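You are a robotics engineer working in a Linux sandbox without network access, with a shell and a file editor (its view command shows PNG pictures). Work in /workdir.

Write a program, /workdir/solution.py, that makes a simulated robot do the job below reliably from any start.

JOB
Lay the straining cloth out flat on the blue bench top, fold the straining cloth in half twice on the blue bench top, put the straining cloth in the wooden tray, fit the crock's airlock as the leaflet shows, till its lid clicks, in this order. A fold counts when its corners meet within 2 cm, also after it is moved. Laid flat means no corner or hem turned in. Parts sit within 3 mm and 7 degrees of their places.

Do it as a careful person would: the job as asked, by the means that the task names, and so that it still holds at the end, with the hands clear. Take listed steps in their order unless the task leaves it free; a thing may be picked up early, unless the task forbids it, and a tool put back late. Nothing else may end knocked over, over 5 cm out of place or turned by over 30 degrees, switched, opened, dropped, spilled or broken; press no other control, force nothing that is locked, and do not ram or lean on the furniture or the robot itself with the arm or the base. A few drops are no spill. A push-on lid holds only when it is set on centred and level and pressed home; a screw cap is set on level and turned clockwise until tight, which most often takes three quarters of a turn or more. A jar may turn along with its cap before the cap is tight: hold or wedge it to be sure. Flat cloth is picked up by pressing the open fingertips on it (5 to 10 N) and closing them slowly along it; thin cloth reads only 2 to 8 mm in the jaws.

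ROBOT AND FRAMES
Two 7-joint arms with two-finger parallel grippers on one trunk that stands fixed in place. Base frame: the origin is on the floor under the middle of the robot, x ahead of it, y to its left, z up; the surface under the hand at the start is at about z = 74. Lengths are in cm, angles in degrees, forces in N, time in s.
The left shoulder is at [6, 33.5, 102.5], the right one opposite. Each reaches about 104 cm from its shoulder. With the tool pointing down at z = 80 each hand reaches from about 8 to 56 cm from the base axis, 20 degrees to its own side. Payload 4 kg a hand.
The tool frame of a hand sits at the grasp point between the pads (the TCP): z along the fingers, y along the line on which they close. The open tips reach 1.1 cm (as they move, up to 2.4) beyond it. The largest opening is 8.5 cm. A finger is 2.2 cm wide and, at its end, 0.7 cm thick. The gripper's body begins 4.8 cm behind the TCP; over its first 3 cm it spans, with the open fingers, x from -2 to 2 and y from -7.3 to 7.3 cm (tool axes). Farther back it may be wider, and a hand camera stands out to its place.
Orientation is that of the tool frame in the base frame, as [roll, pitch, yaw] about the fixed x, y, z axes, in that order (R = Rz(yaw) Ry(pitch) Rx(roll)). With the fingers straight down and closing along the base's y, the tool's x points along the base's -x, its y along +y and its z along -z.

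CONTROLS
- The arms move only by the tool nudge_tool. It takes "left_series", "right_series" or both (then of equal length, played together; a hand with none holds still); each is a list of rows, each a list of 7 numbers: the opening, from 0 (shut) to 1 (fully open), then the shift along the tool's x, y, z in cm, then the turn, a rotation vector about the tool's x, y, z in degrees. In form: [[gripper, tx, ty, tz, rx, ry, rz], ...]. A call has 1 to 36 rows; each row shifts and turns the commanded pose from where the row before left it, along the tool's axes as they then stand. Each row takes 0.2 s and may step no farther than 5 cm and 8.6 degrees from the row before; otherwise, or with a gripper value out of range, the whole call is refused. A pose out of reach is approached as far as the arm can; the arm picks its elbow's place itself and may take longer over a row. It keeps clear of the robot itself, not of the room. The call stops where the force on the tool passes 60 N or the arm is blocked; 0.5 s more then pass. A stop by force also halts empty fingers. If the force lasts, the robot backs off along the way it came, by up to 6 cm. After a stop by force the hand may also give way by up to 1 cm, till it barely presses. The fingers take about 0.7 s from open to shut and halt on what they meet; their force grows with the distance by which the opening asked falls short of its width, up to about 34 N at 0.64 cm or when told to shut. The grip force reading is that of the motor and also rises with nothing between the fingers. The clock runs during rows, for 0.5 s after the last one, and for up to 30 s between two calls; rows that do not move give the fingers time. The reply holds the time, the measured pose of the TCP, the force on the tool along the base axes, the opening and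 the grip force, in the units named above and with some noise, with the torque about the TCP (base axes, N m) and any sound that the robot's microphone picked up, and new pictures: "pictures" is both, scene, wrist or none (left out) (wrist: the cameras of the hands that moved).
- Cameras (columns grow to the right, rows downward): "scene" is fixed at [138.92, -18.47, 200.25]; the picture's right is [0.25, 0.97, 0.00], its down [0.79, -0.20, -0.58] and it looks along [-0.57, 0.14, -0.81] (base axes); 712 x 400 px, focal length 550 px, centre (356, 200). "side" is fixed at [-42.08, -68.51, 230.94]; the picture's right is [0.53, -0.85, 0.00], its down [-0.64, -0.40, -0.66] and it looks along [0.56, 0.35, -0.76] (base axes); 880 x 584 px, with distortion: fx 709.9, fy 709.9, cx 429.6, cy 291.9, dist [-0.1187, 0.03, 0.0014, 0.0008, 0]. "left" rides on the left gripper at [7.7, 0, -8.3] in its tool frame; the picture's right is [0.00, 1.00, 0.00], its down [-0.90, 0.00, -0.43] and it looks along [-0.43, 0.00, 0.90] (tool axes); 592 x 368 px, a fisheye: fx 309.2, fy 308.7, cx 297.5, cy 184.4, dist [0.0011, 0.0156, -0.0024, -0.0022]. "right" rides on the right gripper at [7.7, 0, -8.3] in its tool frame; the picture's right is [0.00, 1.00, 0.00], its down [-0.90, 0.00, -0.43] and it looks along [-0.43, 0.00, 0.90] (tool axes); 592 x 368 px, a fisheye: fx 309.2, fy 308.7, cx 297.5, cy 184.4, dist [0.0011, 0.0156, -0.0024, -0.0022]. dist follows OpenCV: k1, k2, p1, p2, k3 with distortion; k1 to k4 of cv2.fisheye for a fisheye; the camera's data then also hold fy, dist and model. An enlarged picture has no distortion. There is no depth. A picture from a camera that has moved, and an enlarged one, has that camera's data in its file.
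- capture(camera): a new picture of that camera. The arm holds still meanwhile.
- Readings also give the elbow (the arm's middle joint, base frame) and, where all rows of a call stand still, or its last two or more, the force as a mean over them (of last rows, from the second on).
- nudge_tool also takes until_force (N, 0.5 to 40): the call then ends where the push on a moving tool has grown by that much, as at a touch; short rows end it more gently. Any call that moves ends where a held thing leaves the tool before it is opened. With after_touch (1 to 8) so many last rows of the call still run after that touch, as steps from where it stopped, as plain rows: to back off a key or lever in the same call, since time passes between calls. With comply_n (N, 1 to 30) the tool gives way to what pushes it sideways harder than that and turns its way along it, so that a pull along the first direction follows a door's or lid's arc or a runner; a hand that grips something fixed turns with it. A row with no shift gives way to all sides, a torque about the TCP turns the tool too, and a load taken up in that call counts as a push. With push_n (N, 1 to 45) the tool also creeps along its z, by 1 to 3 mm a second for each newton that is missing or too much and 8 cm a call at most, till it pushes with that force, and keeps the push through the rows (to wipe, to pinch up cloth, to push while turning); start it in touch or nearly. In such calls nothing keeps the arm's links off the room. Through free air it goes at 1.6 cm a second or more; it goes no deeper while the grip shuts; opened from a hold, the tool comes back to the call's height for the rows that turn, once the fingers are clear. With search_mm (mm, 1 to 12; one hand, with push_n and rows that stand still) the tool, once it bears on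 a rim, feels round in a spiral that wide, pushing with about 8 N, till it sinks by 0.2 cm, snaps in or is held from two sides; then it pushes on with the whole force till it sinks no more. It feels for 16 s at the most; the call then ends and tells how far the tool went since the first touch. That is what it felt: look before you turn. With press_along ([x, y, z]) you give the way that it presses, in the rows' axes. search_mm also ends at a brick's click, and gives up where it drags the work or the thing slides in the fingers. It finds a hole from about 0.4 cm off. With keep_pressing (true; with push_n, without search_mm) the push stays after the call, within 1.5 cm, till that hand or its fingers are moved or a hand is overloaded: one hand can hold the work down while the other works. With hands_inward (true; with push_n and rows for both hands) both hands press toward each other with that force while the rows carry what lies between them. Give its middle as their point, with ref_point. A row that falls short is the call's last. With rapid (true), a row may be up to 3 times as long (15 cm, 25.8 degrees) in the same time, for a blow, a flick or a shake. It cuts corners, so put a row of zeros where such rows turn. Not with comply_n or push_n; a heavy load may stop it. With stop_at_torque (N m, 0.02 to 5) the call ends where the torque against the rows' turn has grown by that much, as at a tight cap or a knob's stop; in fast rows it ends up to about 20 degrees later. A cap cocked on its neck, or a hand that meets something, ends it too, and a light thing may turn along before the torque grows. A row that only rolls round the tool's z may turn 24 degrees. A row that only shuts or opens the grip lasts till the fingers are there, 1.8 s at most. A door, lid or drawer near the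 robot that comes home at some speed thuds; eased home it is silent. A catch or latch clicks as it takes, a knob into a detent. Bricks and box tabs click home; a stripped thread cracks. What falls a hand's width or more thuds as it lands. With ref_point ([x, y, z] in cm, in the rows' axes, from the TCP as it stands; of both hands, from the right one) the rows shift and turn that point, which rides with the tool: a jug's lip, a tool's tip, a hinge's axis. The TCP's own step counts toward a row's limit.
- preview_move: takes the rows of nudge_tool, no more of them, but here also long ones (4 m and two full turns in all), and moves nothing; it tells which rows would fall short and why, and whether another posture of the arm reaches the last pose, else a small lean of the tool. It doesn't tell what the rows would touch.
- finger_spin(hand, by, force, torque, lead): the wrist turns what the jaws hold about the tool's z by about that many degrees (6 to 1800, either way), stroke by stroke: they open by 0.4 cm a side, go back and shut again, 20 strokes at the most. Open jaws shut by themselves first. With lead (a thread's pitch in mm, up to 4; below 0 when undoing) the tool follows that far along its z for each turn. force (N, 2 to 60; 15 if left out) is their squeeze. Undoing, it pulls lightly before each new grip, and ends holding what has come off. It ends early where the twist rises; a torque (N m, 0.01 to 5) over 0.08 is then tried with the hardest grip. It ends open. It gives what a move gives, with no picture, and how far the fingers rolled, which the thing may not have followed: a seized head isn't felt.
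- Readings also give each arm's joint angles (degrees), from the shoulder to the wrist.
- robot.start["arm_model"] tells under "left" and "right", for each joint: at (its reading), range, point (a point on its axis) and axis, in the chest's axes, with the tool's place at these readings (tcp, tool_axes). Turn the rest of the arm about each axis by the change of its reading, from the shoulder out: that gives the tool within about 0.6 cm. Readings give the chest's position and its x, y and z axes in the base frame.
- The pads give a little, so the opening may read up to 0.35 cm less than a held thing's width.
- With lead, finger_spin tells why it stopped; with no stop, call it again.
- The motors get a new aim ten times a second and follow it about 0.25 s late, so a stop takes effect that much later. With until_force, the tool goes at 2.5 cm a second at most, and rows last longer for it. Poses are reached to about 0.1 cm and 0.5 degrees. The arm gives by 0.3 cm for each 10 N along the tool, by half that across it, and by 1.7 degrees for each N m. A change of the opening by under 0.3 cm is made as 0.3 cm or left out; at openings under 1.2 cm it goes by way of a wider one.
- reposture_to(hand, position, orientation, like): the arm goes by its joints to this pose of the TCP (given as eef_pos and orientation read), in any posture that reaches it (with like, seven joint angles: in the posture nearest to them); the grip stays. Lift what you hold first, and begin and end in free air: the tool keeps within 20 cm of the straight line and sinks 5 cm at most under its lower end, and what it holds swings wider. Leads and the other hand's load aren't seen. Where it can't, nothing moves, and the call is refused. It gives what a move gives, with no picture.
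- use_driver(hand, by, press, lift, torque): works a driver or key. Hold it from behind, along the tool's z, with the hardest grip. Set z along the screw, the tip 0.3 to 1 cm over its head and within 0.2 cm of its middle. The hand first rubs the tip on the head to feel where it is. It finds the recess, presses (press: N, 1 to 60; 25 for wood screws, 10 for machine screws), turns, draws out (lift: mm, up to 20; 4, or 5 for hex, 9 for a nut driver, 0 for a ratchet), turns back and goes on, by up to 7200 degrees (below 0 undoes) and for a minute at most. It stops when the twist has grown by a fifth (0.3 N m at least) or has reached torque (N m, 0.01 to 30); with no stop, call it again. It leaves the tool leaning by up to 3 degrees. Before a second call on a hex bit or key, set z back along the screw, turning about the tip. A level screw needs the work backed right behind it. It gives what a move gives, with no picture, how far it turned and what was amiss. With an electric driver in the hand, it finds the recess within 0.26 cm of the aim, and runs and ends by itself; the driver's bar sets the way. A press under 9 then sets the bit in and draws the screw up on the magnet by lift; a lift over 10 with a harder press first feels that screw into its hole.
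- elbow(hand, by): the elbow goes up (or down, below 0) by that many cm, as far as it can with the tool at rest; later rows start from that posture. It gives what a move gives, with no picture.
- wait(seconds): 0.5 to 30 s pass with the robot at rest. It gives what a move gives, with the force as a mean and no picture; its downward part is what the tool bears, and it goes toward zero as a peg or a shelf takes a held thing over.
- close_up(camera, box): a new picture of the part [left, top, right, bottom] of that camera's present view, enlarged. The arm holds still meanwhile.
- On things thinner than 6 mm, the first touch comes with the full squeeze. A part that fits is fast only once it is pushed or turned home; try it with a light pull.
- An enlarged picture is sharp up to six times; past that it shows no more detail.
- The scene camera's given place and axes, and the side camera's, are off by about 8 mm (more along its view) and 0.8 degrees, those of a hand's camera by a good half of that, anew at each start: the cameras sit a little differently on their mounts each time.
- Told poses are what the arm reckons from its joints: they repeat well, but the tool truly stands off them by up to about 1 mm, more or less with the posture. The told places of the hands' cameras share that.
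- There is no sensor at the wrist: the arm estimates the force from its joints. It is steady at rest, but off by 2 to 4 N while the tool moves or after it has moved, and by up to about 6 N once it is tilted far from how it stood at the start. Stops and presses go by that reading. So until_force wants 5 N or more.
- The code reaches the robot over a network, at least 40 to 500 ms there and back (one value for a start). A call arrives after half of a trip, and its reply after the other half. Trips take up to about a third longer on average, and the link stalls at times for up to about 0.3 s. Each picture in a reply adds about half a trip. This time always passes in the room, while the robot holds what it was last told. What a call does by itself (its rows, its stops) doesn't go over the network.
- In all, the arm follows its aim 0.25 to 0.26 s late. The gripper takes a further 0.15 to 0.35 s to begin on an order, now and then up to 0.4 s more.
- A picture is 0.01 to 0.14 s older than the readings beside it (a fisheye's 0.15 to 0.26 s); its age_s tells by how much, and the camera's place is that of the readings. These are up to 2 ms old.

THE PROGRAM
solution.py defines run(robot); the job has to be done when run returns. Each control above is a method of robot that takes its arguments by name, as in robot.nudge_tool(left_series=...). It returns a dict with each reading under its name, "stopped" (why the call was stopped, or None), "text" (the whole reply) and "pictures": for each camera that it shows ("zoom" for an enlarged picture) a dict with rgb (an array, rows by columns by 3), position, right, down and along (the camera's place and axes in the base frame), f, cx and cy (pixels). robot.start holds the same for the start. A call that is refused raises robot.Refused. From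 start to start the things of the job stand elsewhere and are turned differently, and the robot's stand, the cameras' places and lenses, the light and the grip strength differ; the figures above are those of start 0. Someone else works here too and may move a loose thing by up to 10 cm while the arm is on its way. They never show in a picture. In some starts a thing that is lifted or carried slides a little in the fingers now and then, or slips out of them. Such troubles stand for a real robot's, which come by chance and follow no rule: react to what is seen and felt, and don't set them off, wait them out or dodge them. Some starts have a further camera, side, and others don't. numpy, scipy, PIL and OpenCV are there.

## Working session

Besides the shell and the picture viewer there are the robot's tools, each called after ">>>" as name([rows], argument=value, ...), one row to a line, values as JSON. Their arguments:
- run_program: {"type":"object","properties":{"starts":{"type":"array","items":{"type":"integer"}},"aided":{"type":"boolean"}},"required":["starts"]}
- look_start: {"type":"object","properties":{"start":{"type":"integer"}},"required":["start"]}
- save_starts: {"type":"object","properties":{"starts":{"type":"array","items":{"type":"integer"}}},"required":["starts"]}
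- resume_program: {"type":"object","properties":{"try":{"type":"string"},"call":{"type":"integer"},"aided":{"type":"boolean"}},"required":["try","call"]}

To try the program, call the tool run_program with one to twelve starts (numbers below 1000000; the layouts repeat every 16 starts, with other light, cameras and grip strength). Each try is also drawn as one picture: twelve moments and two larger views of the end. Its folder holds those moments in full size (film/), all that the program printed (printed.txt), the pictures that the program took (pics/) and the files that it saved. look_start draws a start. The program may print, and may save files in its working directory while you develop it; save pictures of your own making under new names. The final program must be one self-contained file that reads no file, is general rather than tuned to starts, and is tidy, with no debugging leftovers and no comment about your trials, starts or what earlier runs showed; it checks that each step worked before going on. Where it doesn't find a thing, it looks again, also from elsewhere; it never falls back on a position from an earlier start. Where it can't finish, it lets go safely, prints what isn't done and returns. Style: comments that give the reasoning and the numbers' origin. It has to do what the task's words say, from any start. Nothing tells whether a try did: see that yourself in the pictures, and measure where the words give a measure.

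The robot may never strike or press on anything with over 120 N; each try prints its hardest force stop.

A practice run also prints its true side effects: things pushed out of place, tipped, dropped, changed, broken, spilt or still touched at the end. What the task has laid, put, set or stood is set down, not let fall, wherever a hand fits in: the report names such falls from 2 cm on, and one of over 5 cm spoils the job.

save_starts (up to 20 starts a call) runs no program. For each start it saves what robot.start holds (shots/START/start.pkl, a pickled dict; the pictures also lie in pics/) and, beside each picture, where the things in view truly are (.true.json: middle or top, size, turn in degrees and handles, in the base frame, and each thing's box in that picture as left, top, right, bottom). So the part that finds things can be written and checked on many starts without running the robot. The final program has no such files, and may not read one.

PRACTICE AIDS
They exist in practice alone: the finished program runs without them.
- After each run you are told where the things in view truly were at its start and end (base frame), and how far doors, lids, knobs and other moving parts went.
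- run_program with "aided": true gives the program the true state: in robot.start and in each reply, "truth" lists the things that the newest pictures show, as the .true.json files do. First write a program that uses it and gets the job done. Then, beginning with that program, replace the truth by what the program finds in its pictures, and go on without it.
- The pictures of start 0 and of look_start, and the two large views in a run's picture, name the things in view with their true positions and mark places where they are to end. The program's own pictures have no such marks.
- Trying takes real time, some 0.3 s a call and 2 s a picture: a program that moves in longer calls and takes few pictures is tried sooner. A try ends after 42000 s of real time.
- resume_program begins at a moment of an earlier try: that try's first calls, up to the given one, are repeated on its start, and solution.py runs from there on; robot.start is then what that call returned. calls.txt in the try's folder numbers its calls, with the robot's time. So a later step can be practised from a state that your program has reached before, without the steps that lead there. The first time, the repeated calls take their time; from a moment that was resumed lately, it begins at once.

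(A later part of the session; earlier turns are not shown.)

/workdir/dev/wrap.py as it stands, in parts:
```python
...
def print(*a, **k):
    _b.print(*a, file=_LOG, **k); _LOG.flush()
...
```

```bash
cd /workdir; f() { awk "/#$2 /,/#$3 /" runs/015_start$1/log.txt | cut -c1-420 | sed 's/ | [lr] p/ |/g; s/ g[0-9.]*\/[0-9]* J/ J/g; s/<[a-z_]*<[a-z_]* / /'; echo; }; f 7 47 61; f 1 45 56; f 8 161 170; f 3 73 80
```

```text
  #47 close_up enlarged<see_cloth<lay_flat
SEEN open 0.80 angle -3.5 size [38.5 34.4] gaps [0.1 0.3 6.2 6.3] sides [-0.  -1.   0.  -0.4] spill 0.4 corners [[52.3, 10.3], [50.8, -24.0], [88.3, -26.3], [90.4, 8.0]] 
     TRUE [[79.9, 8.2, 74.4], [79.2, -23.2, 74.2], [51.0, -23.9, 74.1], [52.2, 10.4, 74.2]] top 77.0 open 0.78
  #48 t127.7 slide |[58.6, 5.9, 79.5] F[0, 2, 1] J[18, 51, -8, 78, -4, 48, -19] |[57.5, -20.4, 79.5] F[2, 0, 0] J[10, 45, 4, 90, -18, 45, 3]
  #49 t129.1 slide |[58.6, 5.9, 77.3] F[0, 2, 3] J[18, 53, -8, 78, -4, 46, -18] |[57.5, -20.4, 77.3] F[1, 0, 0] J[10, 47, 4, 91, -19, 42, 4]
  #50 t133.1 slide |[45.6, 6.0, 76.6] F[1, 2, 4] J[23, 43, -8, 106, -6, 27, -25] |[46.2, -19.8, 76.5] F[3, 0, 4] J[10, 40, -2, 114, -20, 26, 9]
  #51 t134.5 slide |[45.5, 6.0, 81.5] F[1, 2, 0] J[23, 37, -8, 104, -6, 34, -26] |[46.1, -19.9, 81.3] F[1, 0, 0] J[11, 33, 0, 112, -18, 34, 6]
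  #52 capture peek<slide<slide_to_edge
PEEK slid TRUE [[73.3, 5.0, 74.4], [67.2, -26.4, 74.3], [40.0, -22.5, 72.7], [46.1, 11.4, 74.2]] top 76.3 open 0.81
  #53 t140.2 take_corners |[39.4, 12.9, 74.4] F[-2, 7, 2] J[-43, 80, -34, 124, -73, 29, 99] |[39.2, -26.9, 74.4] F[4, 3, 0] J[-42, 70, -6, 114, -58, 61, 90]
  #54 t144.4 take_corners |[40.4, 10.0, 75.0] F[-3, 6, 3] J[-41, 82, -38, 124, -81, 25, 103] |[40.2, -24.0, 75.0] F[3, 3, 0] J[-40, 69, -9, 117, -62, 58, 92]
  #55 capture peek<take_corners<face_pass
PEEK faced TRUE [[73.2, 5.0, 74.4], [67.2, -26.4, 74.3], [39.3, -22.7, 74.5], [46.0, 11.1, 74.2]] top 76.3 open 0.81
  #56 t151.2 take_corners |[58.1, 23.0, 101.0] F[-3, 3, 2] J[-14, 33, -14, 76, -24, 74, 10] |[57.8, -37.0, 100.9] F[1, 0, 0] J[-19, 36, 4, 70, -30, 87, 27]
Laying the cloth flat: the fingers missed a corner
  #57 t153.8 lay_down |[58.1, 26.9, 104.0] F[-2, 3, 0] J[-18, 33, -13, 71, -23, 81, 11] |[57.8, -41.1, 104.0] F[2, 1, 0] J[-23, 38, 4, 62, -29, 95, 27]
  #58 t155.6 rest |[49.1, 31.1, 102.0] F[0, 0, 2] J[-2, 18, -6, 90, 2, 72, -4] |[48.8, -31.2, 102.0] F[2, 0, 0] J[8, 18, 8, 90, -2, 72, 0]
  #59 t156.7 rest |[49.1, 31.0, 102.0] F[0, 0, 2] J[-2, 18, -7, 89, 2, 72, -4] |[48.9, -31.2, 101.9] F[2, 0, 0] J[8, 18, 8, 90, -3, 72, 0]
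  #60 t160.3 see_cloth |[49.1, 31.0, 102.1] F[0, 0, 2] J[-2, 18, -7, 89, 2, 72, -4] |[61.1, -22.9, 115.1] F[2, 0, -1] J[-8, 36, -13, 44, -18, 100, 84]
  #61 close_up enlarged<see_cloth<lay_flat

  #45 close_up enlarged<see_cloth<lay_flat
SEEN open 0.81 angle 3.0 size [38.5 34.4] gaps [0.4 0.3 7.9 3.3] sides [ 0.5 -2.1  0.   0.4] spill 0.3 corners [[39.2, -1.5], [43.5, -36.1], [79.8, -33.9], [78.0, 0.4]] 
     TRUE [[39.3, -1.6, 74.1], [43.5, -36.0, 74.1], [66.2, -32.0, 74.1], [72.3, -3.0, 75.5]] top 76.7 open 0.78
  #46 t121.0 slide |[46.0, -5.1, 79.5] F[0, -1, 0] J[32, 46, -12, 91, 2, 38, -44] |[49.7, -32.0, 79.5] F[1, 0, 0] J[-13, 39, -11, 106, -4, 37, 10] | head pan, tilt: [0.6, 51.4]
  #47 t122.3 slide |[45.9, -5.1, 77.3] F[0, 0, 1] J[32, 48, -12, 91, 3, 35, -43] |[49.7, -32.0, 77.4] F[-2, 2, 1] J[-13, 41, -11, 107, -4, 34, 10] | head pan, tilt: [0.6, 51.4]
  #48 t126.1 slide |[34.8, -5.6, 76.6] F[2, 0, 4] J[41, 42, -11, 108, 2, 23, -49] |[37.1, -32.2, 76.6] F[0, -2, 4] J[-19, 35, -14, 131, -6, 16, 12] | head pan, tilt: [0.6, 51.4]
  #49 t127.2 slide |[34.7, -5.6, 81.3] F[1, -1, -1] J[41, 37, -12, 106, 1, 30, -49] |[37.0, -32.1, 81.5] F[1, 1, 0] J[-20, 26, -15, 130, -7, 26, 11] | head pan, tilt: [0.6, 51.4]
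  #50 capture peek<slide<slide_to_edge
PEEK slid TRUE [[31.4, -2.2, 74.0], [37.4, -36.2, 74.1], [66.0, -31.2, 74.1], [66.6, -1.3, 75.3]] top 76.4 open 0.88
  #51 t134.0 take_corners |[29.4, 1.5, 74.3] F[2, 3, 0] J[-16, 87, -25, 141, -125, 54, 149] |[29.4, -38.9, 74.6] F[-5, 0, 5] J[-71, 70, -14, 110, -26, 61, 77] | head pan, tilt: [0.6, 51.4]
  #52 t138.0 take_corners |[30.4, -1.5, 75.0] F[2, 2, 0] J[-11, 86, -29, 139, -130, 55, 147] |[30.5, -35.9, 75.1] F[-6, 0, 4] J[-69, 70, -17, 114, -28, 57, 77] | head pan, tilt: [0.6, 51.4]
  #53 capture peek<take_corners<face_pass
PEEK faced TRUE [[31.3, -1.9, 74.8], [37.0, -35.6, 74.1], [66.0, -31.2, 74.1], [66.5, -1.3, 75.2]] top 76.4 open 0.88
  #54 t144.4 take_corners |[57.9, 11.5, 101.0] F[1, 0, 1] J[-2, 33, -14, 76, -24, 68, -2] |[58.0, -48.9, 101.2] F[-4, -2, 2] J[-36, 45, -12, 54, -18, 95, 26] | head pan, tilt: [0.6, 51.4]
Laying the cloth flat: the fingers missed a corner
  #55 t146.4 lay_down |[58.0, 15.5, 104.0] F[1, 0, 0] J[-6, 32, -14, 73, -24, 74, 0] |[58.0, -52.9, 104.1] F[-2, 0, 2] J[-38, 49, -12, 41, -18, 105, 26] | head pan, tilt: [0.6, 51.4]
  #56 t149.1 rest |[48.9, 31.1, 101.9] F[1, -1, 0] J[-2, 18, -5, 90, 2, 72, -4] |[49.1, -31.0, 102.0] F[-1, 1, 0] J[-5, 19, -10, 89, 4, 72, -6] | head pan, tilt: [0.6, 51.4]

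  #161 close_up enlarged<see_cloth<lay_flat
SEEN open 0.89 angle 3.0 size [38.5 34.4] gaps [0.3 0.1 4.2 5.2] sides [-0.  -0.1  0.  -0.3] spill 0.1 corners [[42.8, -14.6], [44.4, -48.9], [82.8, -47.0], [81.0, -12.7]] 
     TRUE [[44.3, -49.0, 74.1], [42.9, -14.9, 74.3], [75.6, -18.3, 78.1], [74.7, -44.7, 75.4]] top 78.1 open 0.85
  #162 t384.2 slide |[49.6, -18.2, 79.4] F[0, 1, 0] J[39, 59, -16, 60, 9, 54, -53] |[50.8, -44.7, 79.4] F[0, 1, 0] J[-4, 43, 26, 100, -36, 51, 52]
  #163 t385.4 slide |[49.6, -18.3, 77.2] F[-1, 2, 0] J[40, 61, -16, 61, 9, 52, -53] |[50.8, -44.7, 77.3] F[0, 0, 1] J[-5, 45, 25, 100, -37, 48, 54]
  #164 t388.9 slide |[41.1, -18.8, 76.6] F[-1, 1, 3] J[45, 55, -15, 76, 9, 42, -58] |[41.0, -45.0, 76.6] F[1, 0, 4] J[-12, 39, 21, 119, -40, 36, 63]
  #165 t390.0 slide |[41.0, -18.8, 81.5] F[0, 1, 1] J[45, 51, -16, 74, 8, 48, -58] |[41.0, -45.0, 81.3] F[0, 0, 1] J[-8, 33, 26, 117, -34, 43, 57]
  #166 capture peek<slide<slide_to_edge
PEEK slid TRUE [[37.3, -49.6, 74.1], [35.5, -15.5, 73.1], [73.5, -16.7, 74.7], [67.7, -44.7, 75.4]] top 76.8 open 0.89
  #167 t397.0 take_corners |[34.4, -11.8, 74.4] F[-2, 1, 1] J[-18, 114, -70, 126, -7, -35, 32] |[34.5, -51.7, 74.4] F[0, 0, -2] J[-66, 74, -6, 82, -28, 86, 73]
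  #168 t401.0 take_corners |[35.4, -14.8, 75.0] F[-1, -1, 1] J[-13, 112, -72, 122, -8, -36, 30] |[35.5, -48.7, 75.0] F[0, 0, -1] J[-63, 72, -6, 87, -30, 82, 73]
  #169 capture peek<take_corners<face_pass
PEEK faced TRUE [[37.0, -49.3, 74.1], [35.3, -15.1, 75.0], [73.4, -16.7, 74.6], [67.5, -44.7, 75.4]] top 76.8 open 0.89
  #170 t407.7 take_corners |[58.0, -1.8, 101.0] F[0, 0, 1] J[7, 40, -27, 68, -12, 62, -22] |[58.0, -61.4, 101.1] F[-1, 0, 0] J[-40, 61, -1, 20, -24, 117, 32]

  #73 close_up enlarged<see_cloth<lay_flat
SEEN open 1.02 angle -0.5 size [34.4 38.5] gaps [0.2 0.4 0.  0.2] sides [ 0.3 -0.1  0.9 -0.1] spill 0.6 corners [[43.6, 1.7], [43.1, -37.1], [77.4, -37.6], [77.8, 1.8]] 
     TRUE [[43.3, -36.8, 74.1], [77.5, -37.4, 74.4], [78.1, 1.7, 74.3], [43.5, 1.8, 74.1]] top 74.8 open 0.99
  #74 t198.0 slide |[50.1, -2.4, 79.3] F[1, 0, 1] J[32, 47, -4, 87, -8, 41, -28] |[49.5, -33.3, 79.3] F[0, 0, 1] J[-20, 40, -19, 107, 4, 36, 2]
  #75 t199.2 slide |[50.0, -2.4, 77.1] F[1, 1, 1] J[32, 49, -4, 88, -8, 38, -28] |[49.5, -33.3, 77.1] F[-1, 1, 0] J[-20, 42, -18, 107, 4, 33, 2]
  #76 t202.7 slide |[41.0, -2.5, 76.5] F[3, 1, 4] J[38, 43, -4, 103, -10, 27, -32] |[40.8, -33.1, 76.6] F[2, 1, 4] J[-23, 38, -19, 124, 4, 21, 4]
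  #77 t203.7 slide |[40.9, -2.4, 81.2] F[-1, 0, 0] J[38, 38, -4, 102, -9, 34, -34] |[40.7, -33.1, 81.4] F[0, 1, -1] J[-26, 31, -22, 122, 2, 30, 4]
  #78 capture peek<slide<slide_to_edge
PEEK slid TRUE [[34.6, -36.2, 73.3], [68.7, -39.5, 74.4], [72.5, -0.6, 74.2], [37.9, 2.1, 74.1]] top 74.8 open 0.99
  #79 t207.8 see_cloth |[48.9, 31.2, 102.0] F[1, 0, 0] J[8, 18, 8, 90, -2, 72, 0] |[56.1, -33.1, 115.1] F[-1, 0, 0] J[-35, 35, -45, 52, -1, 99, 85]
  #80 close_up enlarged<see_cloth<see
```

```bash
cd /workdir; grep -n -A22 'def slide\|def drag' dev/lib2.py dev/lib3.py dev/face.py dev/e8.py | cut -c1-220 | head -120; ls runs | cut -c1-3 | uniq -c | tr '\n' ';'
```

```text
dev/lib3.py:114:def slide(b,spots,moves,push=5,gap=0):
dev/lib3.py-115-    b.go({h:[at(np.r_[xy,82],R,gap/8.5,gap),at(np.r_[xy,74.7],R,gap/8.5,gap)] for h,(xy,R) in spots.items()},step=4.5,turn=8.5,tol=0.5)
dev/lib3.py-116-    pa=[float(x) for x in unit(np.mean([R.T@[0,0,-1] for _,R in spots.values()],0))]
dev/lib3.py-117-    b.path({h:[(None,None,None,5),(b.cmd[h][0]+np.r_[moves[h],0],None,None,3),(None,None,None,1)] for h in spots},step=1,push_n=push,press_along=pa); st(b,'slid',spots)
dev/lib3.py-118-    for h,(xy,R) in spots.items(): b.cmd[h]=(b.cmd[h][0],R)
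dev/lib3.py-119-    b.path({h:[(b.cmd[h][0]+[0,0,1],None,None),(b.cmd[h][0]+[0,0,10],None,None)] for h in spots})
dev/lib3.py-120-def lay_curve(L,drag=3):
dev/lib3.py-121-    """(distance from the end, height) of the held edge"""
dev/lib3.py-122-    return [(L+3+drag,L+2),(L-3+drag,L-3),(L*0.5+drag,L*0.58),(5+drag/2,5),(2,1.5),(0,0.35)]
dev/lib3.py-123-def near_far(C):
dev/lib3.py-124-    hems=[(0,1,3,2),(3,2,0,1)]
dev/lib3.py-125-    i,j,k,l=min(hems,key=lambda q:C[q[0],0]+C[q[1],0])
dev/lib3.py-126-    if C[i,1]<C[j,1]: i,j,k,l=j,i,l,k
dev/lib3.py-127-    return i,j,k,l
--
dev/e8.py:38:    def slide_back():
dev/e8.py-39-        pic,C,t=look_cloth(b,[edge+16,yc],'over'); i,j,k,l=near_far(C)
dev/e8.py-40-        sh={}; spots={}
dev/e8.py-41-        for h,(n,f,o) in (('left',(i,k,l)),('right',(j,l,k))):
dev/e8.py-42-            xy=C[f,:2]+4*unit(C[o,:2]-C[f,:2])+3.5*unit(C[n,:2]-C[f,:2]); mv=np.array([edge+41-C[f,0],np.clip(yc-(C[k,1]+C[l,1])/2,-3,3)])
dev/e8.py-43-            spots[h]=(xy,hand(0,lean_for(h,np.r_[xy+mv,74],0,15,hi=67))); sh[h]=mv
dev/e8.py-44-        slide(b,spots,sh)
dev/e8.py-45-    def corner_pinch(C,pairs,tag):
dev/e8.py-46-        spots={}; inw={}; anc={}; gap=3.4
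dev/e8.py-47-        for h,(i,j,k) in pairs.items():
dev/e8.py-48-            u=unit(C[j,:2]-C[i,:2]); d=unit(C[k,:2]-C[i,:2]); d=unit(d-u*(u@d))
dev/e8.py-49-            if D: ax=unit(u+d); xy=C[i,:2]+ax*(1.4+gap/2)
dev/e8.py-50-            else: ax=u; xy=C[i,:2]+u*(0.9+gap/2)+d*1.0
dev/e8.py-51-            az=wrap(2*(ang(ax)-90))/2; t=lean_for(h,np.r_[xy,74],az,15)
dev/e8.py-52-            R=hand(az,t if t is not None else 40)
dev/e8.py-53-            if clearance(tcp_for(xy,R,gap,74),R,gap,obst)<1: R=hand(az,lean_for(h,np.r_[xy,74],az,0) or 0); log('clear',clearance(tcp_for(xy,R,gap,74),R,gap,obst))
dev/e8.py-54-            spots[h]=(xy,R); inw[h]=ax; anc[h]=ax
dev/e8.py-55-        return grab(b,spots,gap,inw,anc,tag+'D%d'%D)
dev/e8.py-56-    OUT={h:np.array([0,SIDE[h]]) for h in H2}
dev/e8.py-57-    for n in range(3):
dev/e8.py-58-        pic,C,t=look_cloth(b,c,'heap',20 if n==0 else 27,40); c=np.array(t['centre'])
dev/e8.py-59-        M=Map(pic,c,28,75); m,red=cloth_mask(M,c,edge)
dev/e8.py-60-        cost,*two=pick_pair(*[sites(h,M,m,tip,4,obst) for h,tip in zip(H2,hem_ends(M,m,red))]); log('pair',cost,[q[:4] for q in two])
      1 002;      1 003;      6 004;      4 005;     12 006;      1 007;      1 008;      1 009;      1 010;     12 011;     12 012;      1 013;      1 014;     12 015;
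```

```bash
cd /workdir; cat > sl.py <<'E'
import re,glob,sys,numpy as np,ast
np.set_printoptions(precision=1,suppress=True,linewidth=200)
for s in [1,2,3,4,5,6,7,8,10,11]:
    L=open('runs/%s_start%d/log.txt'%(sys.argv[1],s)).read().split('\n'); last=None; buf=[]
    for l in L:
        m=re.search(r'TRUE (\[\[.*\]\])',l)
        if ' slide<' in l and 'capture' not in l:
            buf.append((l.split()[0],l.split()[2],[(np.array(eval(p)),np.array(eval(f))) for p,f in re.findall(r' p(\[[^]]*\]) F(\[[^]]*\])',l)]))
        if m:
            T=np.array(eval(m.group(1)))
            if 'PEEK slid' in l and len(buf)>=4:
                a,b=buf[-3],buf[-2]; out=''
                for h in (0,1):
                    k=np.argmin(np.linalg.norm(last[:,:2]-a[2][h][0][:2],axis=1))
                    out+=' | hand %s z %.1f Fz %d->%d Fxy %s corner %s'%((b[2][h][0]-a[2][h][0])[:2],b[2][h][0][2],a[2][h][1][2],b[2][h][1][2],(b[2][h][1]-a[2][h][1])[:2],(T[k]-last[k])[:2])
                print(s,a[0],a[1][6:20],out)
                buf=[]
            last=T
E
python3 sl.py 015
```

```text
1 #47 slide_to_edge<  | hand [-11.1  -0.5] z 76.6 Fz 1->4 Fxy [2 0] corner [-7.9 -0.6] | hand [-12.6  -0.2] z 76.6 Fz 1->4 Fxy [ 2 -4] corner [-6.1 -0.2]
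2 #60 slide_to_edge<  | hand [-7.8 -0.9] z 76.6 Fz 0->4 Fxy [0 1] corner [-7.6 -0.9] | hand [-8.  -0.5] z 76.5 Fz -2->4 Fxy [1 2] corner [-6.5 -0.5]
2 #77 slide_to_edge<  | hand [-4.3 -0.2] z 76.5 Fz 1->4 Fxy [3 1] corner [-3.6 -0.4] | hand [-4.1  0.2] z 76.5 Fz 0->4 Fxy [ 2 -1] corner [-3.2  0. ]
3 #37 quarter_turn<o  | hand [-17.7  -7.1] z 76.5 Fz 1->2 Fxy [1 0] corner [-22.6  -0.4] | hand [-3.3 12.9] z 76.7 Fz -1->0 Fxy [1 0] corner [-1.9 13.9]
3 #58 slide_to_edge<  | hand [-19.3  -2.7] z 76.5 Fz 0->3 Fxy [ 2 -1] corner [-19.3  -3.8] | hand [-15.   -2.6] z 76.6 Fz 0->3 Fxy [2 0] corner [-13.8  -3.4]
3 #75 slide_to_edge<  | hand [-9.  -0.1] z 76.5 Fz 1->4 Fxy [2 0] corner [-5.6  0.3] | hand [-8.7  0.2] z 76.6 Fz 0->4 Fxy [3 0] corner [-8.7  0.6]
3 #82 slide_to_edge<  | hand [-2.9  0.5] z 76.5 Fz 1->4 Fxy [ 0 -1] corner [-2.8  0.1] | hand [-0.3  0.6] z 76.6 Fz -1->4 Fxy [ 2 -2] corner [ 0.1 -0.3]
4 #35 slide_to_edge<  | hand [-11.    5.3] z 76.5 Fz 0->6 Fxy [ 4 -3] corner [-9.9  8.8] | hand [-24.9   2.7] z 76.5 Fz 0->5 Fxy [4 0] corner [-4.3 -5. ]
4 #69 slide_to_edge<  | hand [-13.   0.] z 76.5 Fz -1->4 Fxy [1 1] corner [-14.   -0.3] | hand [-12.    0.5] z 76.5 Fz 0->3 Fxy [1 1] corner [-12.    0.2]
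4 #87 slide_to_edge<  | hand [-3.6 -0.3] z 76.6 Fz 0->4 Fxy [2 1] corner [-3.6 -0.5] | hand [-4.1  0.1] z 76.5 Fz 0->4 Fxy [2 1] corner [-2.7  0.1]
4 #94 slide_to_edge<  | hand [-2.5 -0.3] z 76.5 Fz -2->6 Fxy [3 1] corner [ 0.7 -0.1] | hand [-2.6  0.2] z 76.5 Fz 0->5 Fxy [ 1 -1] corner [1.2 0.1]
4 #101 slide_to_edge<  | hand [1.6 0.1] z 76.6 Fz 0->4 Fxy [-1  1] corner [1.4 0. ] | hand [1.5 0.4] z 76.6 Fz 0->4 Fxy [-2  0] corner [1.6 0.4]
4 #157 quarter_turn<o  | hand [-13.7 -11.6] z 76.5 Fz -1->4 Fxy [1 2] corner [-28.7   1.6] | hand [10.  10.2] z 76.6 Fz 0->4 Fxy [-3 -1] corner [ 1.5 23.4]
5 #35 quarter_turn<o  | hand [-15.1  -7.8] z 76.5 Fz 0->3 Fxy [0 2] corner [-25.    2.8] | hand [ 5.5 13.7] z 76.4 Fz 2->3 Fxy [1 3] corner [-0.4 15.6]
5 #81 quarter_turn<o  | hand [-10.6 -13.9] z 76.6 Fz 0->0 Fxy [0 0] corner [-10.6 -21.6] | hand [-0.3  4.7] z 76.5 Fz 5->4 Fxy [ 4 -1] corner [ 4.6 11.1]
5 #180 quarter_turn<o  | hand [ -8.8 -13.8] z 76.5 Fz 2->3 Fxy [0 2] corner [ -2.7 -24.3] | hand [0.2 4.1] z 76.5 Fz 5->1 Fxy [1 0] corner [ 8.4 15.5]
6 #34 quarter_turn<o  | hand [-17.8  -7.4] z 76.6 Fz 2->5 Fxy [1 2] corner [-30.7  -1.3] | hand [-1.3 13.2] z 76.6 Fz 2->3 Fxy [ 0 -2] corner [-2.3 14.5]
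6 #104 quarter_turn<o  | hand [-12.8 -14. ] z 76.6 Fz 2->2 Fxy [-2  0] corner [ -5.8 -15.5] | hand [0.6 6. ] z 76.6 Fz 4->3 Fxy [ 2 -2] corner [ 5.6 14.8]
7 #49 slide_to_edge<  | hand [-13.    0.1] z 76.6 Fz 3->4 Fxy [1 0] corner [-6.1  1. ] | hand [-11.3   0.6] z 76.5 Fz 0->4 Fxy [2 0] corner [-11.    1.4]
7 #77 slide_to_edge<  | hand [-13.6  -0.6] z 76.5 Fz 1->4 Fxy [0 0] corner [-10.7   0. ] | hand [-12.3  -0.1] z 76.5 Fz 0->4 Fxy [ 1 -1] corner [-11.9   0.3]
8 #35 quarter_turn<o  | hand [-16.7  -7.8] z 76.8 Fz 1->0 Fxy [ 1 -1] corner [-26.3   1.7] | hand [-3.9 11.9] z 76.6 Fz 1->0 Fxy [-1 -1] corner [-4.2 12.3]
8 #163 slide_to_edge<  | hand [-8.5 -0.5] z 76.6 Fz 0->3 Fxy [ 0 -1] corner [-7.4 -0.6] | hand [-9.8 -0.3] z 76.6 Fz 1->4 Fxy [1 0] corner [-7.  -0.6]
10 #49 slide_to_edge<  | hand [-9.3  1.6] z 76.5 Fz 2->5 Fxy [2 2] corner [-6.8  2.9] | hand [-13.8   1.5] z 76.5 Fz 1->4 Fxy [3 0] corner [-13.9   2.6]
10 #176 quarter_turn<o  | hand [-18.   -7.6] z 76.6 Fz 0->4 Fxy [2 1] corner [-26.4  -1.5] | hand [ 4.7 14.2] z 76.4 Fz 0->5 Fxy [ 1 -3] corner [-17.6  12.3]
11 #34 quarter_turn<o  | hand [-17.1  -9.4] z 76.6 Fz 0->1 Fxy [ 1 -1] corner [-26.2   2. ] | hand [ 3.7 12.8] z 76.4 Fz -1->1 Fxy [ 0 -2] corner [-0.7 10.5]
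11 #57 slide_to_edge<  | hand [-19.2   0.6] z 76.6 Fz 0->4 Fxy [1 0] corner [-17.5   1.5] | hand [-25.3   0.4] z 76.5 Fz 1->6 Fxy [5 2] corner [-22.8  -0.4]
```

```bash
cd /workdir; sed -n 57,139p dev/e8.py | cut -c1-230; ls runs/011_start3 runs/006_start3 runs/005_start*| head -40 | tr '\n' ' '
```

```text
    for n in range(3):
        pic,C,t=look_cloth(b,c,'heap',20 if n==0 else 27,40); c=np.array(t['centre'])
        M=Map(pic,c,28,75); m,red=cloth_mask(M,c,edge)
        cost,*two=pick_pair(*[sites(h,M,m,tip,4,obst) for h,tip in zip(H2,hem_ends(M,m,red))]); log('pair',cost,[q[:4] for q in two])
        spots={h:(q[1],q[4][1]) for h,q in zip(H2,two)}
        b.go({h:[(tcp_for(xy,R,4,93),R,0.5)] for h,(xy,R) in spots.items()},step=4.9,turn=8.5)
        if not grab(b,spots,4,{h:unit(c[:2]-spots[h][0]) for h in H2},None,'heap'): let_go(b,H2); continue
        if not lift(): continue
        w0=min(max(width(),18),26)
        if V==0:
            w=stretch(edge+24,w0,34); lay_back(w,35,edge-6); let_go(b,H2); slide_back()
        else:
            w=stretch(edge+10,w0,34)
            b.path({h:[P(h,edge-4,w,38),P(h,edge-4,w,14)] for h in H2},step=3.5)
            b.path({h:[P(h,edge+3,w,4),P(h,edge+32,w,3),P(h,edge+37,w,0.5)] for h in H2},step=2.5); st(b,'drawn'); let_go(b,H2,3,OUT)
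        break
    for n in range(2):
        pic,C,t=look_cloth(b,[edge+21,yc],'pass%d'%(n+1))
        if t['lies_open']>=0.96: break
        i,j,k,l=near_far(C); farside=(V==0)==(n==0)
        if farside: i,j,k,l=k,l,i,j
        if not corner_pinch(C,{'left':(i,j,k),'right':(j,i,l)},'corner'): let_go(b,H2); continue
        if not lift(): continue
        w=min(width(),30.5)
        if farside: lay_back(w,37.5,edge-4); let_go(b,H2); slide_back()
        else: lay_back(w,37.5,edge+2.5); let_go(b,H2,3.4,OUT)
    else: pic,C,t=look_cloth(b,[edge+21,yc],'pass3')
    if t['lies_open']<0.8: return
    # hang fold 1
    i,j,k,l=near_far(C); spots={}; inw={}
    mids={'left':(C[i,:2]+C[k,:2])/2,'right':(C[j,:2]+C[l,:2])/2}; lat=unit(mids['left']-mids['right']); gap=float(RNG.choice([3.6,4.8]))
    for h in H2:
        inw[h]=-lat*SIDE[h]; xy=mids[h]+inw[h]*1.4; az=ang(inw[h]); spots[h]=(xy,hand(az,lean_for(h,np.r_[xy,74],az,0,hi=70) or 0))
    b.go({h:[(tcp_for(xy,R,4,93),fit(h,np.r_[xy,93],R),0.5)] for h,(xy,R) in spots.items()},step=4.9,turn=8.5)
    if not grab(b,spots,gap,inw,None,'mid1'): return
    w=width(); x0=tip_of(b,'left')[0]
    def Q(h,x,z): tip=[x,yc+SIDE[h]*w/2,74+z]; return at(tip,fit(h,tip,hand(-90*SIDE[h],0)))
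    cur=lay_curve(19.3); xend=edge+3.5
    b.go({h:[Q(h,x0,10),Q(h,x0,cur[0][1]),Q(h,xend+cur[0][0],cur[0][1]),(None,None,None,2)] for h in H2},step=2.5,tol=0.8); st(b,'hang1'); cl(b,' hanging')
    b.path({h:[Q(h,xend+s,z) for s,z in cur[1:]] for h in H2},step=2); cl(b,' held'); let_go(b,H2,2.0)
    pic,C,t=look_cloth(b,[edge+14,yc],'fold1',22,40); log('FOLD1',np.round(C[0]-C[3],1),np.round(C[1]-C[2],1))
    if max(np.linalg.norm(C[0]-C[3]),np.linalg.norm(C[1]-C[2]))>6: return
    lp,rp=((0,3),(1,2)) if C[0,1]>C[1,1] else ((1,2),(0,3))
    top=0 if l in (0,1) else 1; top=1-top if False else top
    # the far half lies below, the near half on top?  decide by height
    zt=[C[0,2]+C[1,2],C[2,2]+C[3,2]]; top=int(np.argmax(zt)); log('top',top,zt,'near was',i)
    mis={'left':C[lp[1-top],:2]-C[lp[top],:2],'right':C[rp[1-top],:2]-C[rp[top],:2]}
    if max(np.linalg.norm(v) for v in mis.values())>0.7:
        spots={}
        for h,q,o in (('left',lp,rp),('right',rp,lp)):
            xy=C[q[top],:2]+3*unit(C[o[top],:2]-C[q[top],:2])+[-3,0]; spots[h]=(xy,hand(0,lean_for(h,np.r_[xy,74],0,15)))
        slide(b,spots,mis,push=4)
        pic,C,t=look_cloth(b,[edge+14,yc],'fix1',22,40); log('FIX1',np.round(C[0]-C[3],1),np.round(C[1]-C[2],1))
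    # hang fold 2
    A=(C[lp[0],:2]+C[lp[1],:2])/2; B=(C[rp[0],:2]+C[rp[1],:2])/2; lat=unit(A-B); fw=np.array([lat[1],-lat[0]])
    hem=(A+B)/2; short=min((C[q,:2]-hem)@fw for q in range(4))
    spots={'left':(hem-fw*17.3,hand(ang(-fw),-10)),'right':(hem+fw*(short-1.4),hand(ang(fw),0))}; inw={'left':fw,'right':-fw}
    for h,pref in (('left',-12),('right',0)):
        xy,R=spots[h]; spots[h]=(xy,hand(az_of(R),lean_for(h,np.r_[xy,74],az_of(R),pref,hi=70) or 0))
    b.go({'left':[([40,20,100],hand(-90,0),0.5),(tcp_for(spots['left'][0]+[0,12],spots['left'][1],4,90),spots['left'][1],0.5)],'right':[(tcp_for(*spots['right'],4,z),spots['right'][1],0.5) for z in (95,88)]},step=4.9,turn=8.5)
    gap=float(RNG.choice([3.6,4.8]))
    if not grab(b,spots,gap,inw,None,'mid2'): return
    t0={h:tip_of(b,h) for h in H2}; cur=lay_curve(17.2,2)
    def S(h,y,z): tip=np.r_[t0[h][:2]+lat*y,74+z]; return at(tip,fit(h,tip,spots[h][1],hi=69))
    b.go({h:[S(h,0,9),S(h,0,cur[0][1]),S(h,12-cur[0][0],cur[0][1]),(None,None,None,2)] for h in H2},step=2.5,tol=0.8); st(b,'hang2'); cl(b,' hanging')
    b.path({h:[S(h,12-s,z+0.2) for s,z in cur[1:]] for h in H2},step=2); st(b,'laid2'); cl(b,' held'); let_go(b,H2,2.0)
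    b.go({'left':[([40,20,100],hand(-90,0),0.5)]},step=4.9,turn=8.5)
    pic,C,t=look_cloth(b,[edge+14,yc+3],'fold2',16,32)
    spread=lambda C:np.linalg.norm(C[:,None,:2]-C[None,:,:2],axis=2).max()
    log('FOLD2',round(spread(C),1),np.round(C[:,:2]-C[:,:2].mean(0),1).tolist(),t['corners'])
    if spread(C)>7: return
    # transfer
    K=C[:,:2].mean(0); inx=min((C[:,:2]-K)@fw); iny=max((C[:,:2]-K)@lat); gap=4.8
    if X==0: xy=K+fw*(inx-3.3)+lat*8.3; lead=fw; Lh=16.5; ax=fw
    elif X==1: xy=K-fw*9.3+lat*13.3; lead=lat; Lh=14; ax=lat
    else: xy=K+fw*(inx-1.4)+lat*8.3; lead=fw; Lh=18; ax=lat
    az=wrap(2*(ang(ax)-90+1e-3))/2 if X else ang(ax)+90; R=hand(az,0)
    if not grab(b,{'right':(xy,R)},gap,{'right':-lead},None,'carry%d'%X): return
    h='right'; want=dirv(a) if X!=1 else dirv(a+90); R2=Rot.from_euler('z',wrap(ang(want)-ang(lead)),degrees=True).as_matrix()@R
    end=tc+want*(Lh-9.0); U=lambda p,z,R:at(np.r_[p,74+z],fit(h,np.r_[p,74+z],R))
    b.go({h:[U(xy-lead*6,10,R),U(xy-lead*10,Lh+7,R),U(tc-want*14,Lh+7,R2),(None,None,None,2)]},step=3); st(b,'carry',[h]); cl(b,' hanging')
    b.path({h:[U(tc-want*14,Lh,R2),U(tc-want*6,9,R2),U(end-want*2,4,R2),U(end,1.2,R2)]},step=2); cl(b,' held'); let_go(b,[h],3.0)
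    pic,C,t=look_cloth(b,tc,'tray',16,32); log('TRAY',round(spread(C),1),np.round(C[:,:2]-C[:,:2].mean(0),1).tolist(),t['corners'],t['top_z'])
runs/005_start10: calls.txt film film.png log.txt pics printed.txt solution.py  runs/005_start12: calls.txt film film.png log.txt pics printed.txt solution.py  runs/005_start2: calls.txt film film.png log.txt pics printed.txt solution.py  runs/005_start8: calls.txt film film.png log.txt pics printed.txt solution.py  runs/006_start3: calls.txt film film.png 
```

```bash
cd /workdir; for r in 011 006; do for d in runs/${r}_start*; do echo "== $d"; grep -h 'FOLD\|FIX\|TRAY\|mid1\|mid2\|carry\|slid\|^top' $d/log.txt $d/printed.txt 2>/dev/null | cut -c1-200 | head -14; done; done | head -120
```

```text
== runs/011_start0
slid l t 75.3 [76.37, -5.26, 76.52] [-180, -31, 0] F [-4.1, -0.9, 3.9] gap 0.0 27.0 
slid r t 75.3 [77.01, -24.41, 76.58] [180, -15, 0] F [-6.9, 0.2, 7.4] gap 0.0 27.2 
== runs/011_start1
PINCH mid1 0 l style 0 gap0 4.8 lean 0 -> 0.24 6.9 dt 7.6 F [-1.2, -1.1, 6.5]
PINCH mid1 0 r style 0 gap0 4.8 lean 0 -> 0.28 11.4 dt 7.6 F [-3.1, 0.0, 6.9]
FOLD1 [-1.8  4.   0.9] [0.1 2.7 0. ]
top 0 [np.float64(149.1), np.float64(148.2)] near was 0
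slid l t 130.9 [50.79, 0.55, 76.8] [180, -15, 0] F [-1.2, 2.2, 4.0] gap 0.0 23.6 
slid r t 130.9 [50.46, -25.94, 76.8] [180, -15, 0] F [-2.1, 1.9, 1.9] gap 0.0 24.1 
FIX1 [-0.8  4.1  0.9] [0.3 2.7 0. ]
PINCH mid2 0 l style 1 gap0 3.6 lean 12 -> 0.2 30.0 dt 5.4 F [1.8, -0.9, 6.9]
PINCH mid2 0 r style 1 gap0 3.6 lean 0 -> 0.2 29.9 dt 5.4 F [-1.9, 0.4, 7.4]
FOLD2 20.0 [[-5.3, 4.0], [-10.1, -6.6], [8.8, -2.0], [6.5, 4.5]] [[32.4, -19.7, 76.1], [55.5, -18.9, 74.1], [56.6, -2.0, 75.6], [36.6, -3.2, 75.7]]
== runs/011_start10
slid l t 71.6 [76.02, 7.29, 76.74] [180, -16, 0] F [-3.4, -1.8, 5.8] gap 0.0 26.4 
slid r t 71.6 [74.19, -12.71, 76.68] [-180, -15, 0] F [-2.6, -0.1, 5.3] gap 0.0 23.5 
PINCH mid1 0 l style 1 gap0 3.6 lean 0 -> 0.22 32.5 dt 6.2 F [-0.3, -0.5, 6.5]
PINCH mid1 0 r style 1 gap0 3.6 lean 0 -> 0.0 26.0 dt 6.2 F [-4.8, -2.2, 8.8]
PINCH mid1 1 r style 2 gap0 4.4 lean 0 -> 0.33 8.1 dt 13.7 F [1.0, -0.3, 6.2]
FOLD1 [ 0.7 -2.3 -0.1] [-3.2 -6.1 -3.1]
== runs/011_start11
slid l t 142.8 [70.19, -13.6, 76.75] [180, -33, 0] F [-1.9, -0.1, 2.9] gap 0.0 29.2 
slid r t 142.8 [69.15, -37.46, 76.7] [-180, -15, 0] F [-3.4, 1.5, 6.5] gap 0.0 30.8 
PINCH mid1 0 l style 0 gap0 4.8 lean 0 -> 0.37 11.1 dt 7.6 F [1.2, 0.2, 6.7]
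PINCH mid1 0 r style 0 gap0 4.8 lean 0 -> 0.3 9.0 dt 7.6 F [-0.5, -0.5, 6.8]
FOLD1 [ 4.4  6.  -1. ] [-1.1  0.   2.3]
== runs/011_start14
slid l t 81.2 [78.6, -4.72, 76.69] [180, -34, 0] F [-1.6, -0.3, 3.7] gap 0.0 29.6 
slid r t 81.2 [80.69, -29.19, 76.68] [-180, -16, 0] F [0.0, -1.1, 5.5] gap 0.0 28.9 
PINCH mid1 0 l style 2 gap0 3.6 lean 0 -> 0.23 34.5 dt 4.9 F [0.2, 0.3, 7.2]
PINCH mid1 0 r style 2 gap0 3.6 lean 0 -> 0.23 31.1 dt 4.9 F [0.8, 1.4, 7.1]
FOLD1 [0.  0.5 0.4] [0.6 0.4 0.1]
top 0 [np.float64(148.9), np.float64(148.39999999999998)] near was 3
slid l t 122.0 [61.03, -2.75, 76.82] [-180, -15, 0] F [1.4, 1.3, 4.5] gap 0.0 29.5 
slid r t 122.0 [60.6, -31.32, 76.8] [180, -15, 0] F [1.5, 0.3, 2.8] gap 0.0 32.5 
FIX1 [0.  0.4 0.4] [0.6 0.5 0.1]
PINCH mid2 0 l style 0 gap0 4.8 lean 12 -> 0.4 40.8 dt 7.6 F [1.4, -1.4, 6.9]
PINCH mid2 0 r style 0 gap0 4.8 lean 0 -> 0.23 14.4 dt 7.6 F [0.3, 0.6, 7.3]
FOLD2 13.5 [[5.5, 3.5], [4.7, 0.6], [-2.6, -4.0], [-7.5, -0.0]] [[46.0, -4.2, 75.8], [44.7, -19.2, 74.1], [65.2, -20.4, 74.1], [65.1, -4.1, 74.3]]
== runs/011_start2
slid l t 77.5 [74.03, -3.92, 76.74] [-180, -24, 0] F [-3.1, 0.9, 5.0] gap 0.0 31.2 
slid r t 77.5 [75.55, -23.19, 76.79] [-180, -15, 0] F [-2.1, 2.8, 6.7] gap 0.0 33.4 
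slid l t 123.3 [72.99, -7.96, 76.74] [179, -26, 8] F [-0.6, -1.2, 2.0] gap 0.0 34.5 stopped in row 33 (right hand): the force on the tool passed
slid r t 123.3 [70.07, -19.17, 76.95] [179, -16, 7] F [3.3, 3.0, 0.0] gap 0.0 30.7 stopped in row 33 (right hand): the force on the tool passed
== runs/011_start3
slid l t 127.0 [75.18, 0.04, 76.63] [180, -22, 0] F [-0.6, 0.5, 4.9] gap 0.0 17.5 
slid r t 127.0 [74.41, -25.45, 76.79] [-180, -15, 0] F [-3.1, 0.1, 4.8] gap 0.0 18.6 
PINCH mid1 0 l style 1 gap0 4.8 lean 0 -> 0.24 17.5 dt 10.8 F [1.9, 0.7, 6.7]
PINCH mid1 0 r style 1 gap0 4.8 lean 0 -> 0.49 2.4 dt 10.8 F [-0.9, -0.5, 7.7]
FOLD1 [ 0.  -0.3  1.1] [ 0.5 -0.1  0.3]
top 0 [np.float64(149.60000000000002), np.float64(148.2)] near was 3
PINCH mid2 0 l style 1 gap0 4.8 lean 12 -> 0.56 22.9 dt 15.4 F [1.3, 1.8, 6.2]
PINCH mid2 0 r style 1 gap0 4.8 lean 0 -> 0.66 6.5 dt 15.4 F [0.6, 1.5, 6.1]
FOLD2 1.9 [[-0.2, 1.1], [0.3, -0.7], [0.0, -0.6], [-0.1, 0.1]] [[40.4, 0.8, 75.7], [40.1, -16.4, 75.1], [59.9, -16.5, 74.9], [60.1, 0.4, 75.7]]
PINCH carry0 0 r style 1 gap0 4.8 lean 0 -> 0.84 13.5 dt 5.6 F [1.5, -1.8, 7.0]
carry r t 225.5 [48.15, -47.01, 99.85] [-180, 0, 90] F [-1.5, 0.2, -0.9] gap 0.53 5.4 
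TRAY 29.1 [[-10.7, 7.4], [12.1, -7.4], [11.7, -7.2], [-13.1, 7.2]] [[45.0, -39.0, 74.1], [56.8, -55.5, 74.6], [74.6, -54.7, 74.6], [52.9, -34.3, 77.7]] 80.0
== runs/011_start4
slid l t 85.5 [34.56, -5.68, 75.01] [-178, -44, -8] F [-5.0, -2.6, 4.8] gap 0.0 0.0 stopped in row 22 (left hand): the force on the tool passed 
slid r t 85.5 [35.53, -10.67, 74.8] [-178, -9, -5] F [-0.5, -1.1, -0.4] gap 0.0 28.9 stopped in row 22 (left hand): the force on the tool passed 
== runs/011_start5
slid l t 143.5 [70.5, -5.68, 77.59] [-179, -33, 2] F [1.4, 1.9, 0.6] gap 0.0 24.2 
slid r t 143.5 [77.72, -17.33, 80.7] [-178, -18, -1] F [1.4, -0.8, 0.6] gap 0.0 22.5 
== runs/011_start6
slid l t 65.1 [40.44, -12.27, 78.31] [180, -28, 0] F [-3.7, 1.7, 2.6] gap 0.0 23.3 
slid r t 65.1 [42.3, -22.97, 82.07] [180, -15, 0] F [-1.0, -0.1, 0.3] gap 0.0 23.5 
== runs/011_start7
slid l t 132.8 [79.49, 9.29, 76.72] [180, -22, 0] F [-0.5, 1.2, 5.4] gap 0.0 24.1 
slid r t 132.8 [79.87, -15.37, 76.65] [-180, -18, 0] F [-1.7, 0.9, 6.4] gap 0.0 21.6 
PINCH mid1 0 l style 1 gap0 4.8 lean 0 -> 0.24 30.1 dt 9.6 F [-0.8, 1.5, 7.0]
PINCH mid1 0 r style 1 gap0 4.8 lean 0 -> 0.64 4.8 dt 9.6 F [2.3, 1.1, 6.7]
FOLD1 [ 0.2 -0.6  0.6] [-1.1  0.6  2.1]
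top 0 [np.float64(151.3), np.float64(148.6)] near was 3
slid l t 181.5 [60.86, 10.98, 76.75] [180, -15, 0] F [0.4, -2.0, 4.0] gap 0.0 21.2 
slid r t 181.5 [60.86, -17.03, 76.71] [-180, -15, 0] F [-1.7, 1.9, 4.4] gap 0.0 24.4 
FIX1 [-0.1 -0.6  1. ] [-0.9  0.7  2.1]
PINCH mid2 0 l style 0 gap0 3.6 lean 12 -> 0.2 29.4 dt 7.8 F [0.9, 1.5, 7.2]
PINCH mid2 0 r style 0 gap0 3.6 lean 0 -> 0.36 5.5 dt 7.8 F [-1.3, -0.5, 6.8]
FOLD2 5.9 [[0.4, 2.9], [-0.6, 0.5], [1.5, -0.8], [-1.2, -2.8]] [[45.1, 8.0, 74.5], [45.4, -6.0, 74.7], [65.6, -6.8, 74.1], [64.3, 10.7, 74.6]]
PINCH carry1 0 r style 2 gap0 4.8 lean 0 -> 0.44 29.4 dt 5.1 F [1.8, 0.7, 7.2]
carry r t 241.4 [70.15, -51.59, 97.53] [178, -7, 0] F [1.1, 0.5, 0.2] gap 0.44 29.7 
== runs/011_start8
slid l t 66.7 [73.8, -8.58, 76.9] [180, -31, 0] F [-1.2, 0.0, 3.6] gap 0.0 20.3 
slid r t 66.7 [75.66, -30.39, 76.7] [180, -16, 0] F [-4.0, -0.7, 7.7] gap 0.0 19.8 
slid l t 108.4 [73.27, -11.15, 76.78] [-180, -35, 0] F [-1.5, 0.3, 3.9] gap 0.0 20.7 
slid r t 108.4 [76.34, -31.98, 76.72] [-180, -15, 0] F [-2.9, -0.3, 7.1] gap 0.0 20.3 
== runs/006_start0
FOLD1 [-28.1   4.9  -1.6] [-38.5   1.4   0. ]
== runs/006_start1
FOLD1 [-19.1   2.6   0. ] [-8.5  6.7 -3. ]
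== runs/006_start12
FOLD1 [-0.9 -3.3 -1.6] [-4.3 -4.8 -0.5]
== runs/006_start14
FOLD1 [ 3.8  5.2 -1.4] [-9.7  2.1  3.6]
== runs/006_start2
FOLD1 [37.7  1.9  1.4] [37.2  5.5  1.4]
== runs/006_start3
FOLD1 [-4.6  1.  -3.2] [-7.9  2.3  0.7]
== runs/006_start4
FOLD1 [-10.   -2.4  -0.3] [-7.6  1.6 -0.1]
== runs/006_start5
FOLD1 [15.9 29.   0. ] [-15.7  34.1  -2.4]
== runs/006_start6
FOLD1 [11.3  6.9 -0.5] [-27.9  12.3  -7.3]
== runs/006_start7
FOLD1 [-5.7 -0.8 -0.1] [-15.5  10.    0.5]
== runs/006_start8
FOLD1 [-13.2  -8.    1. ] [-27.8   7.5  -0.4]
== runs/006_start9
FOLD1 [-27.4  11.5  -0.4] [-34.5   3.9   0. ]
```

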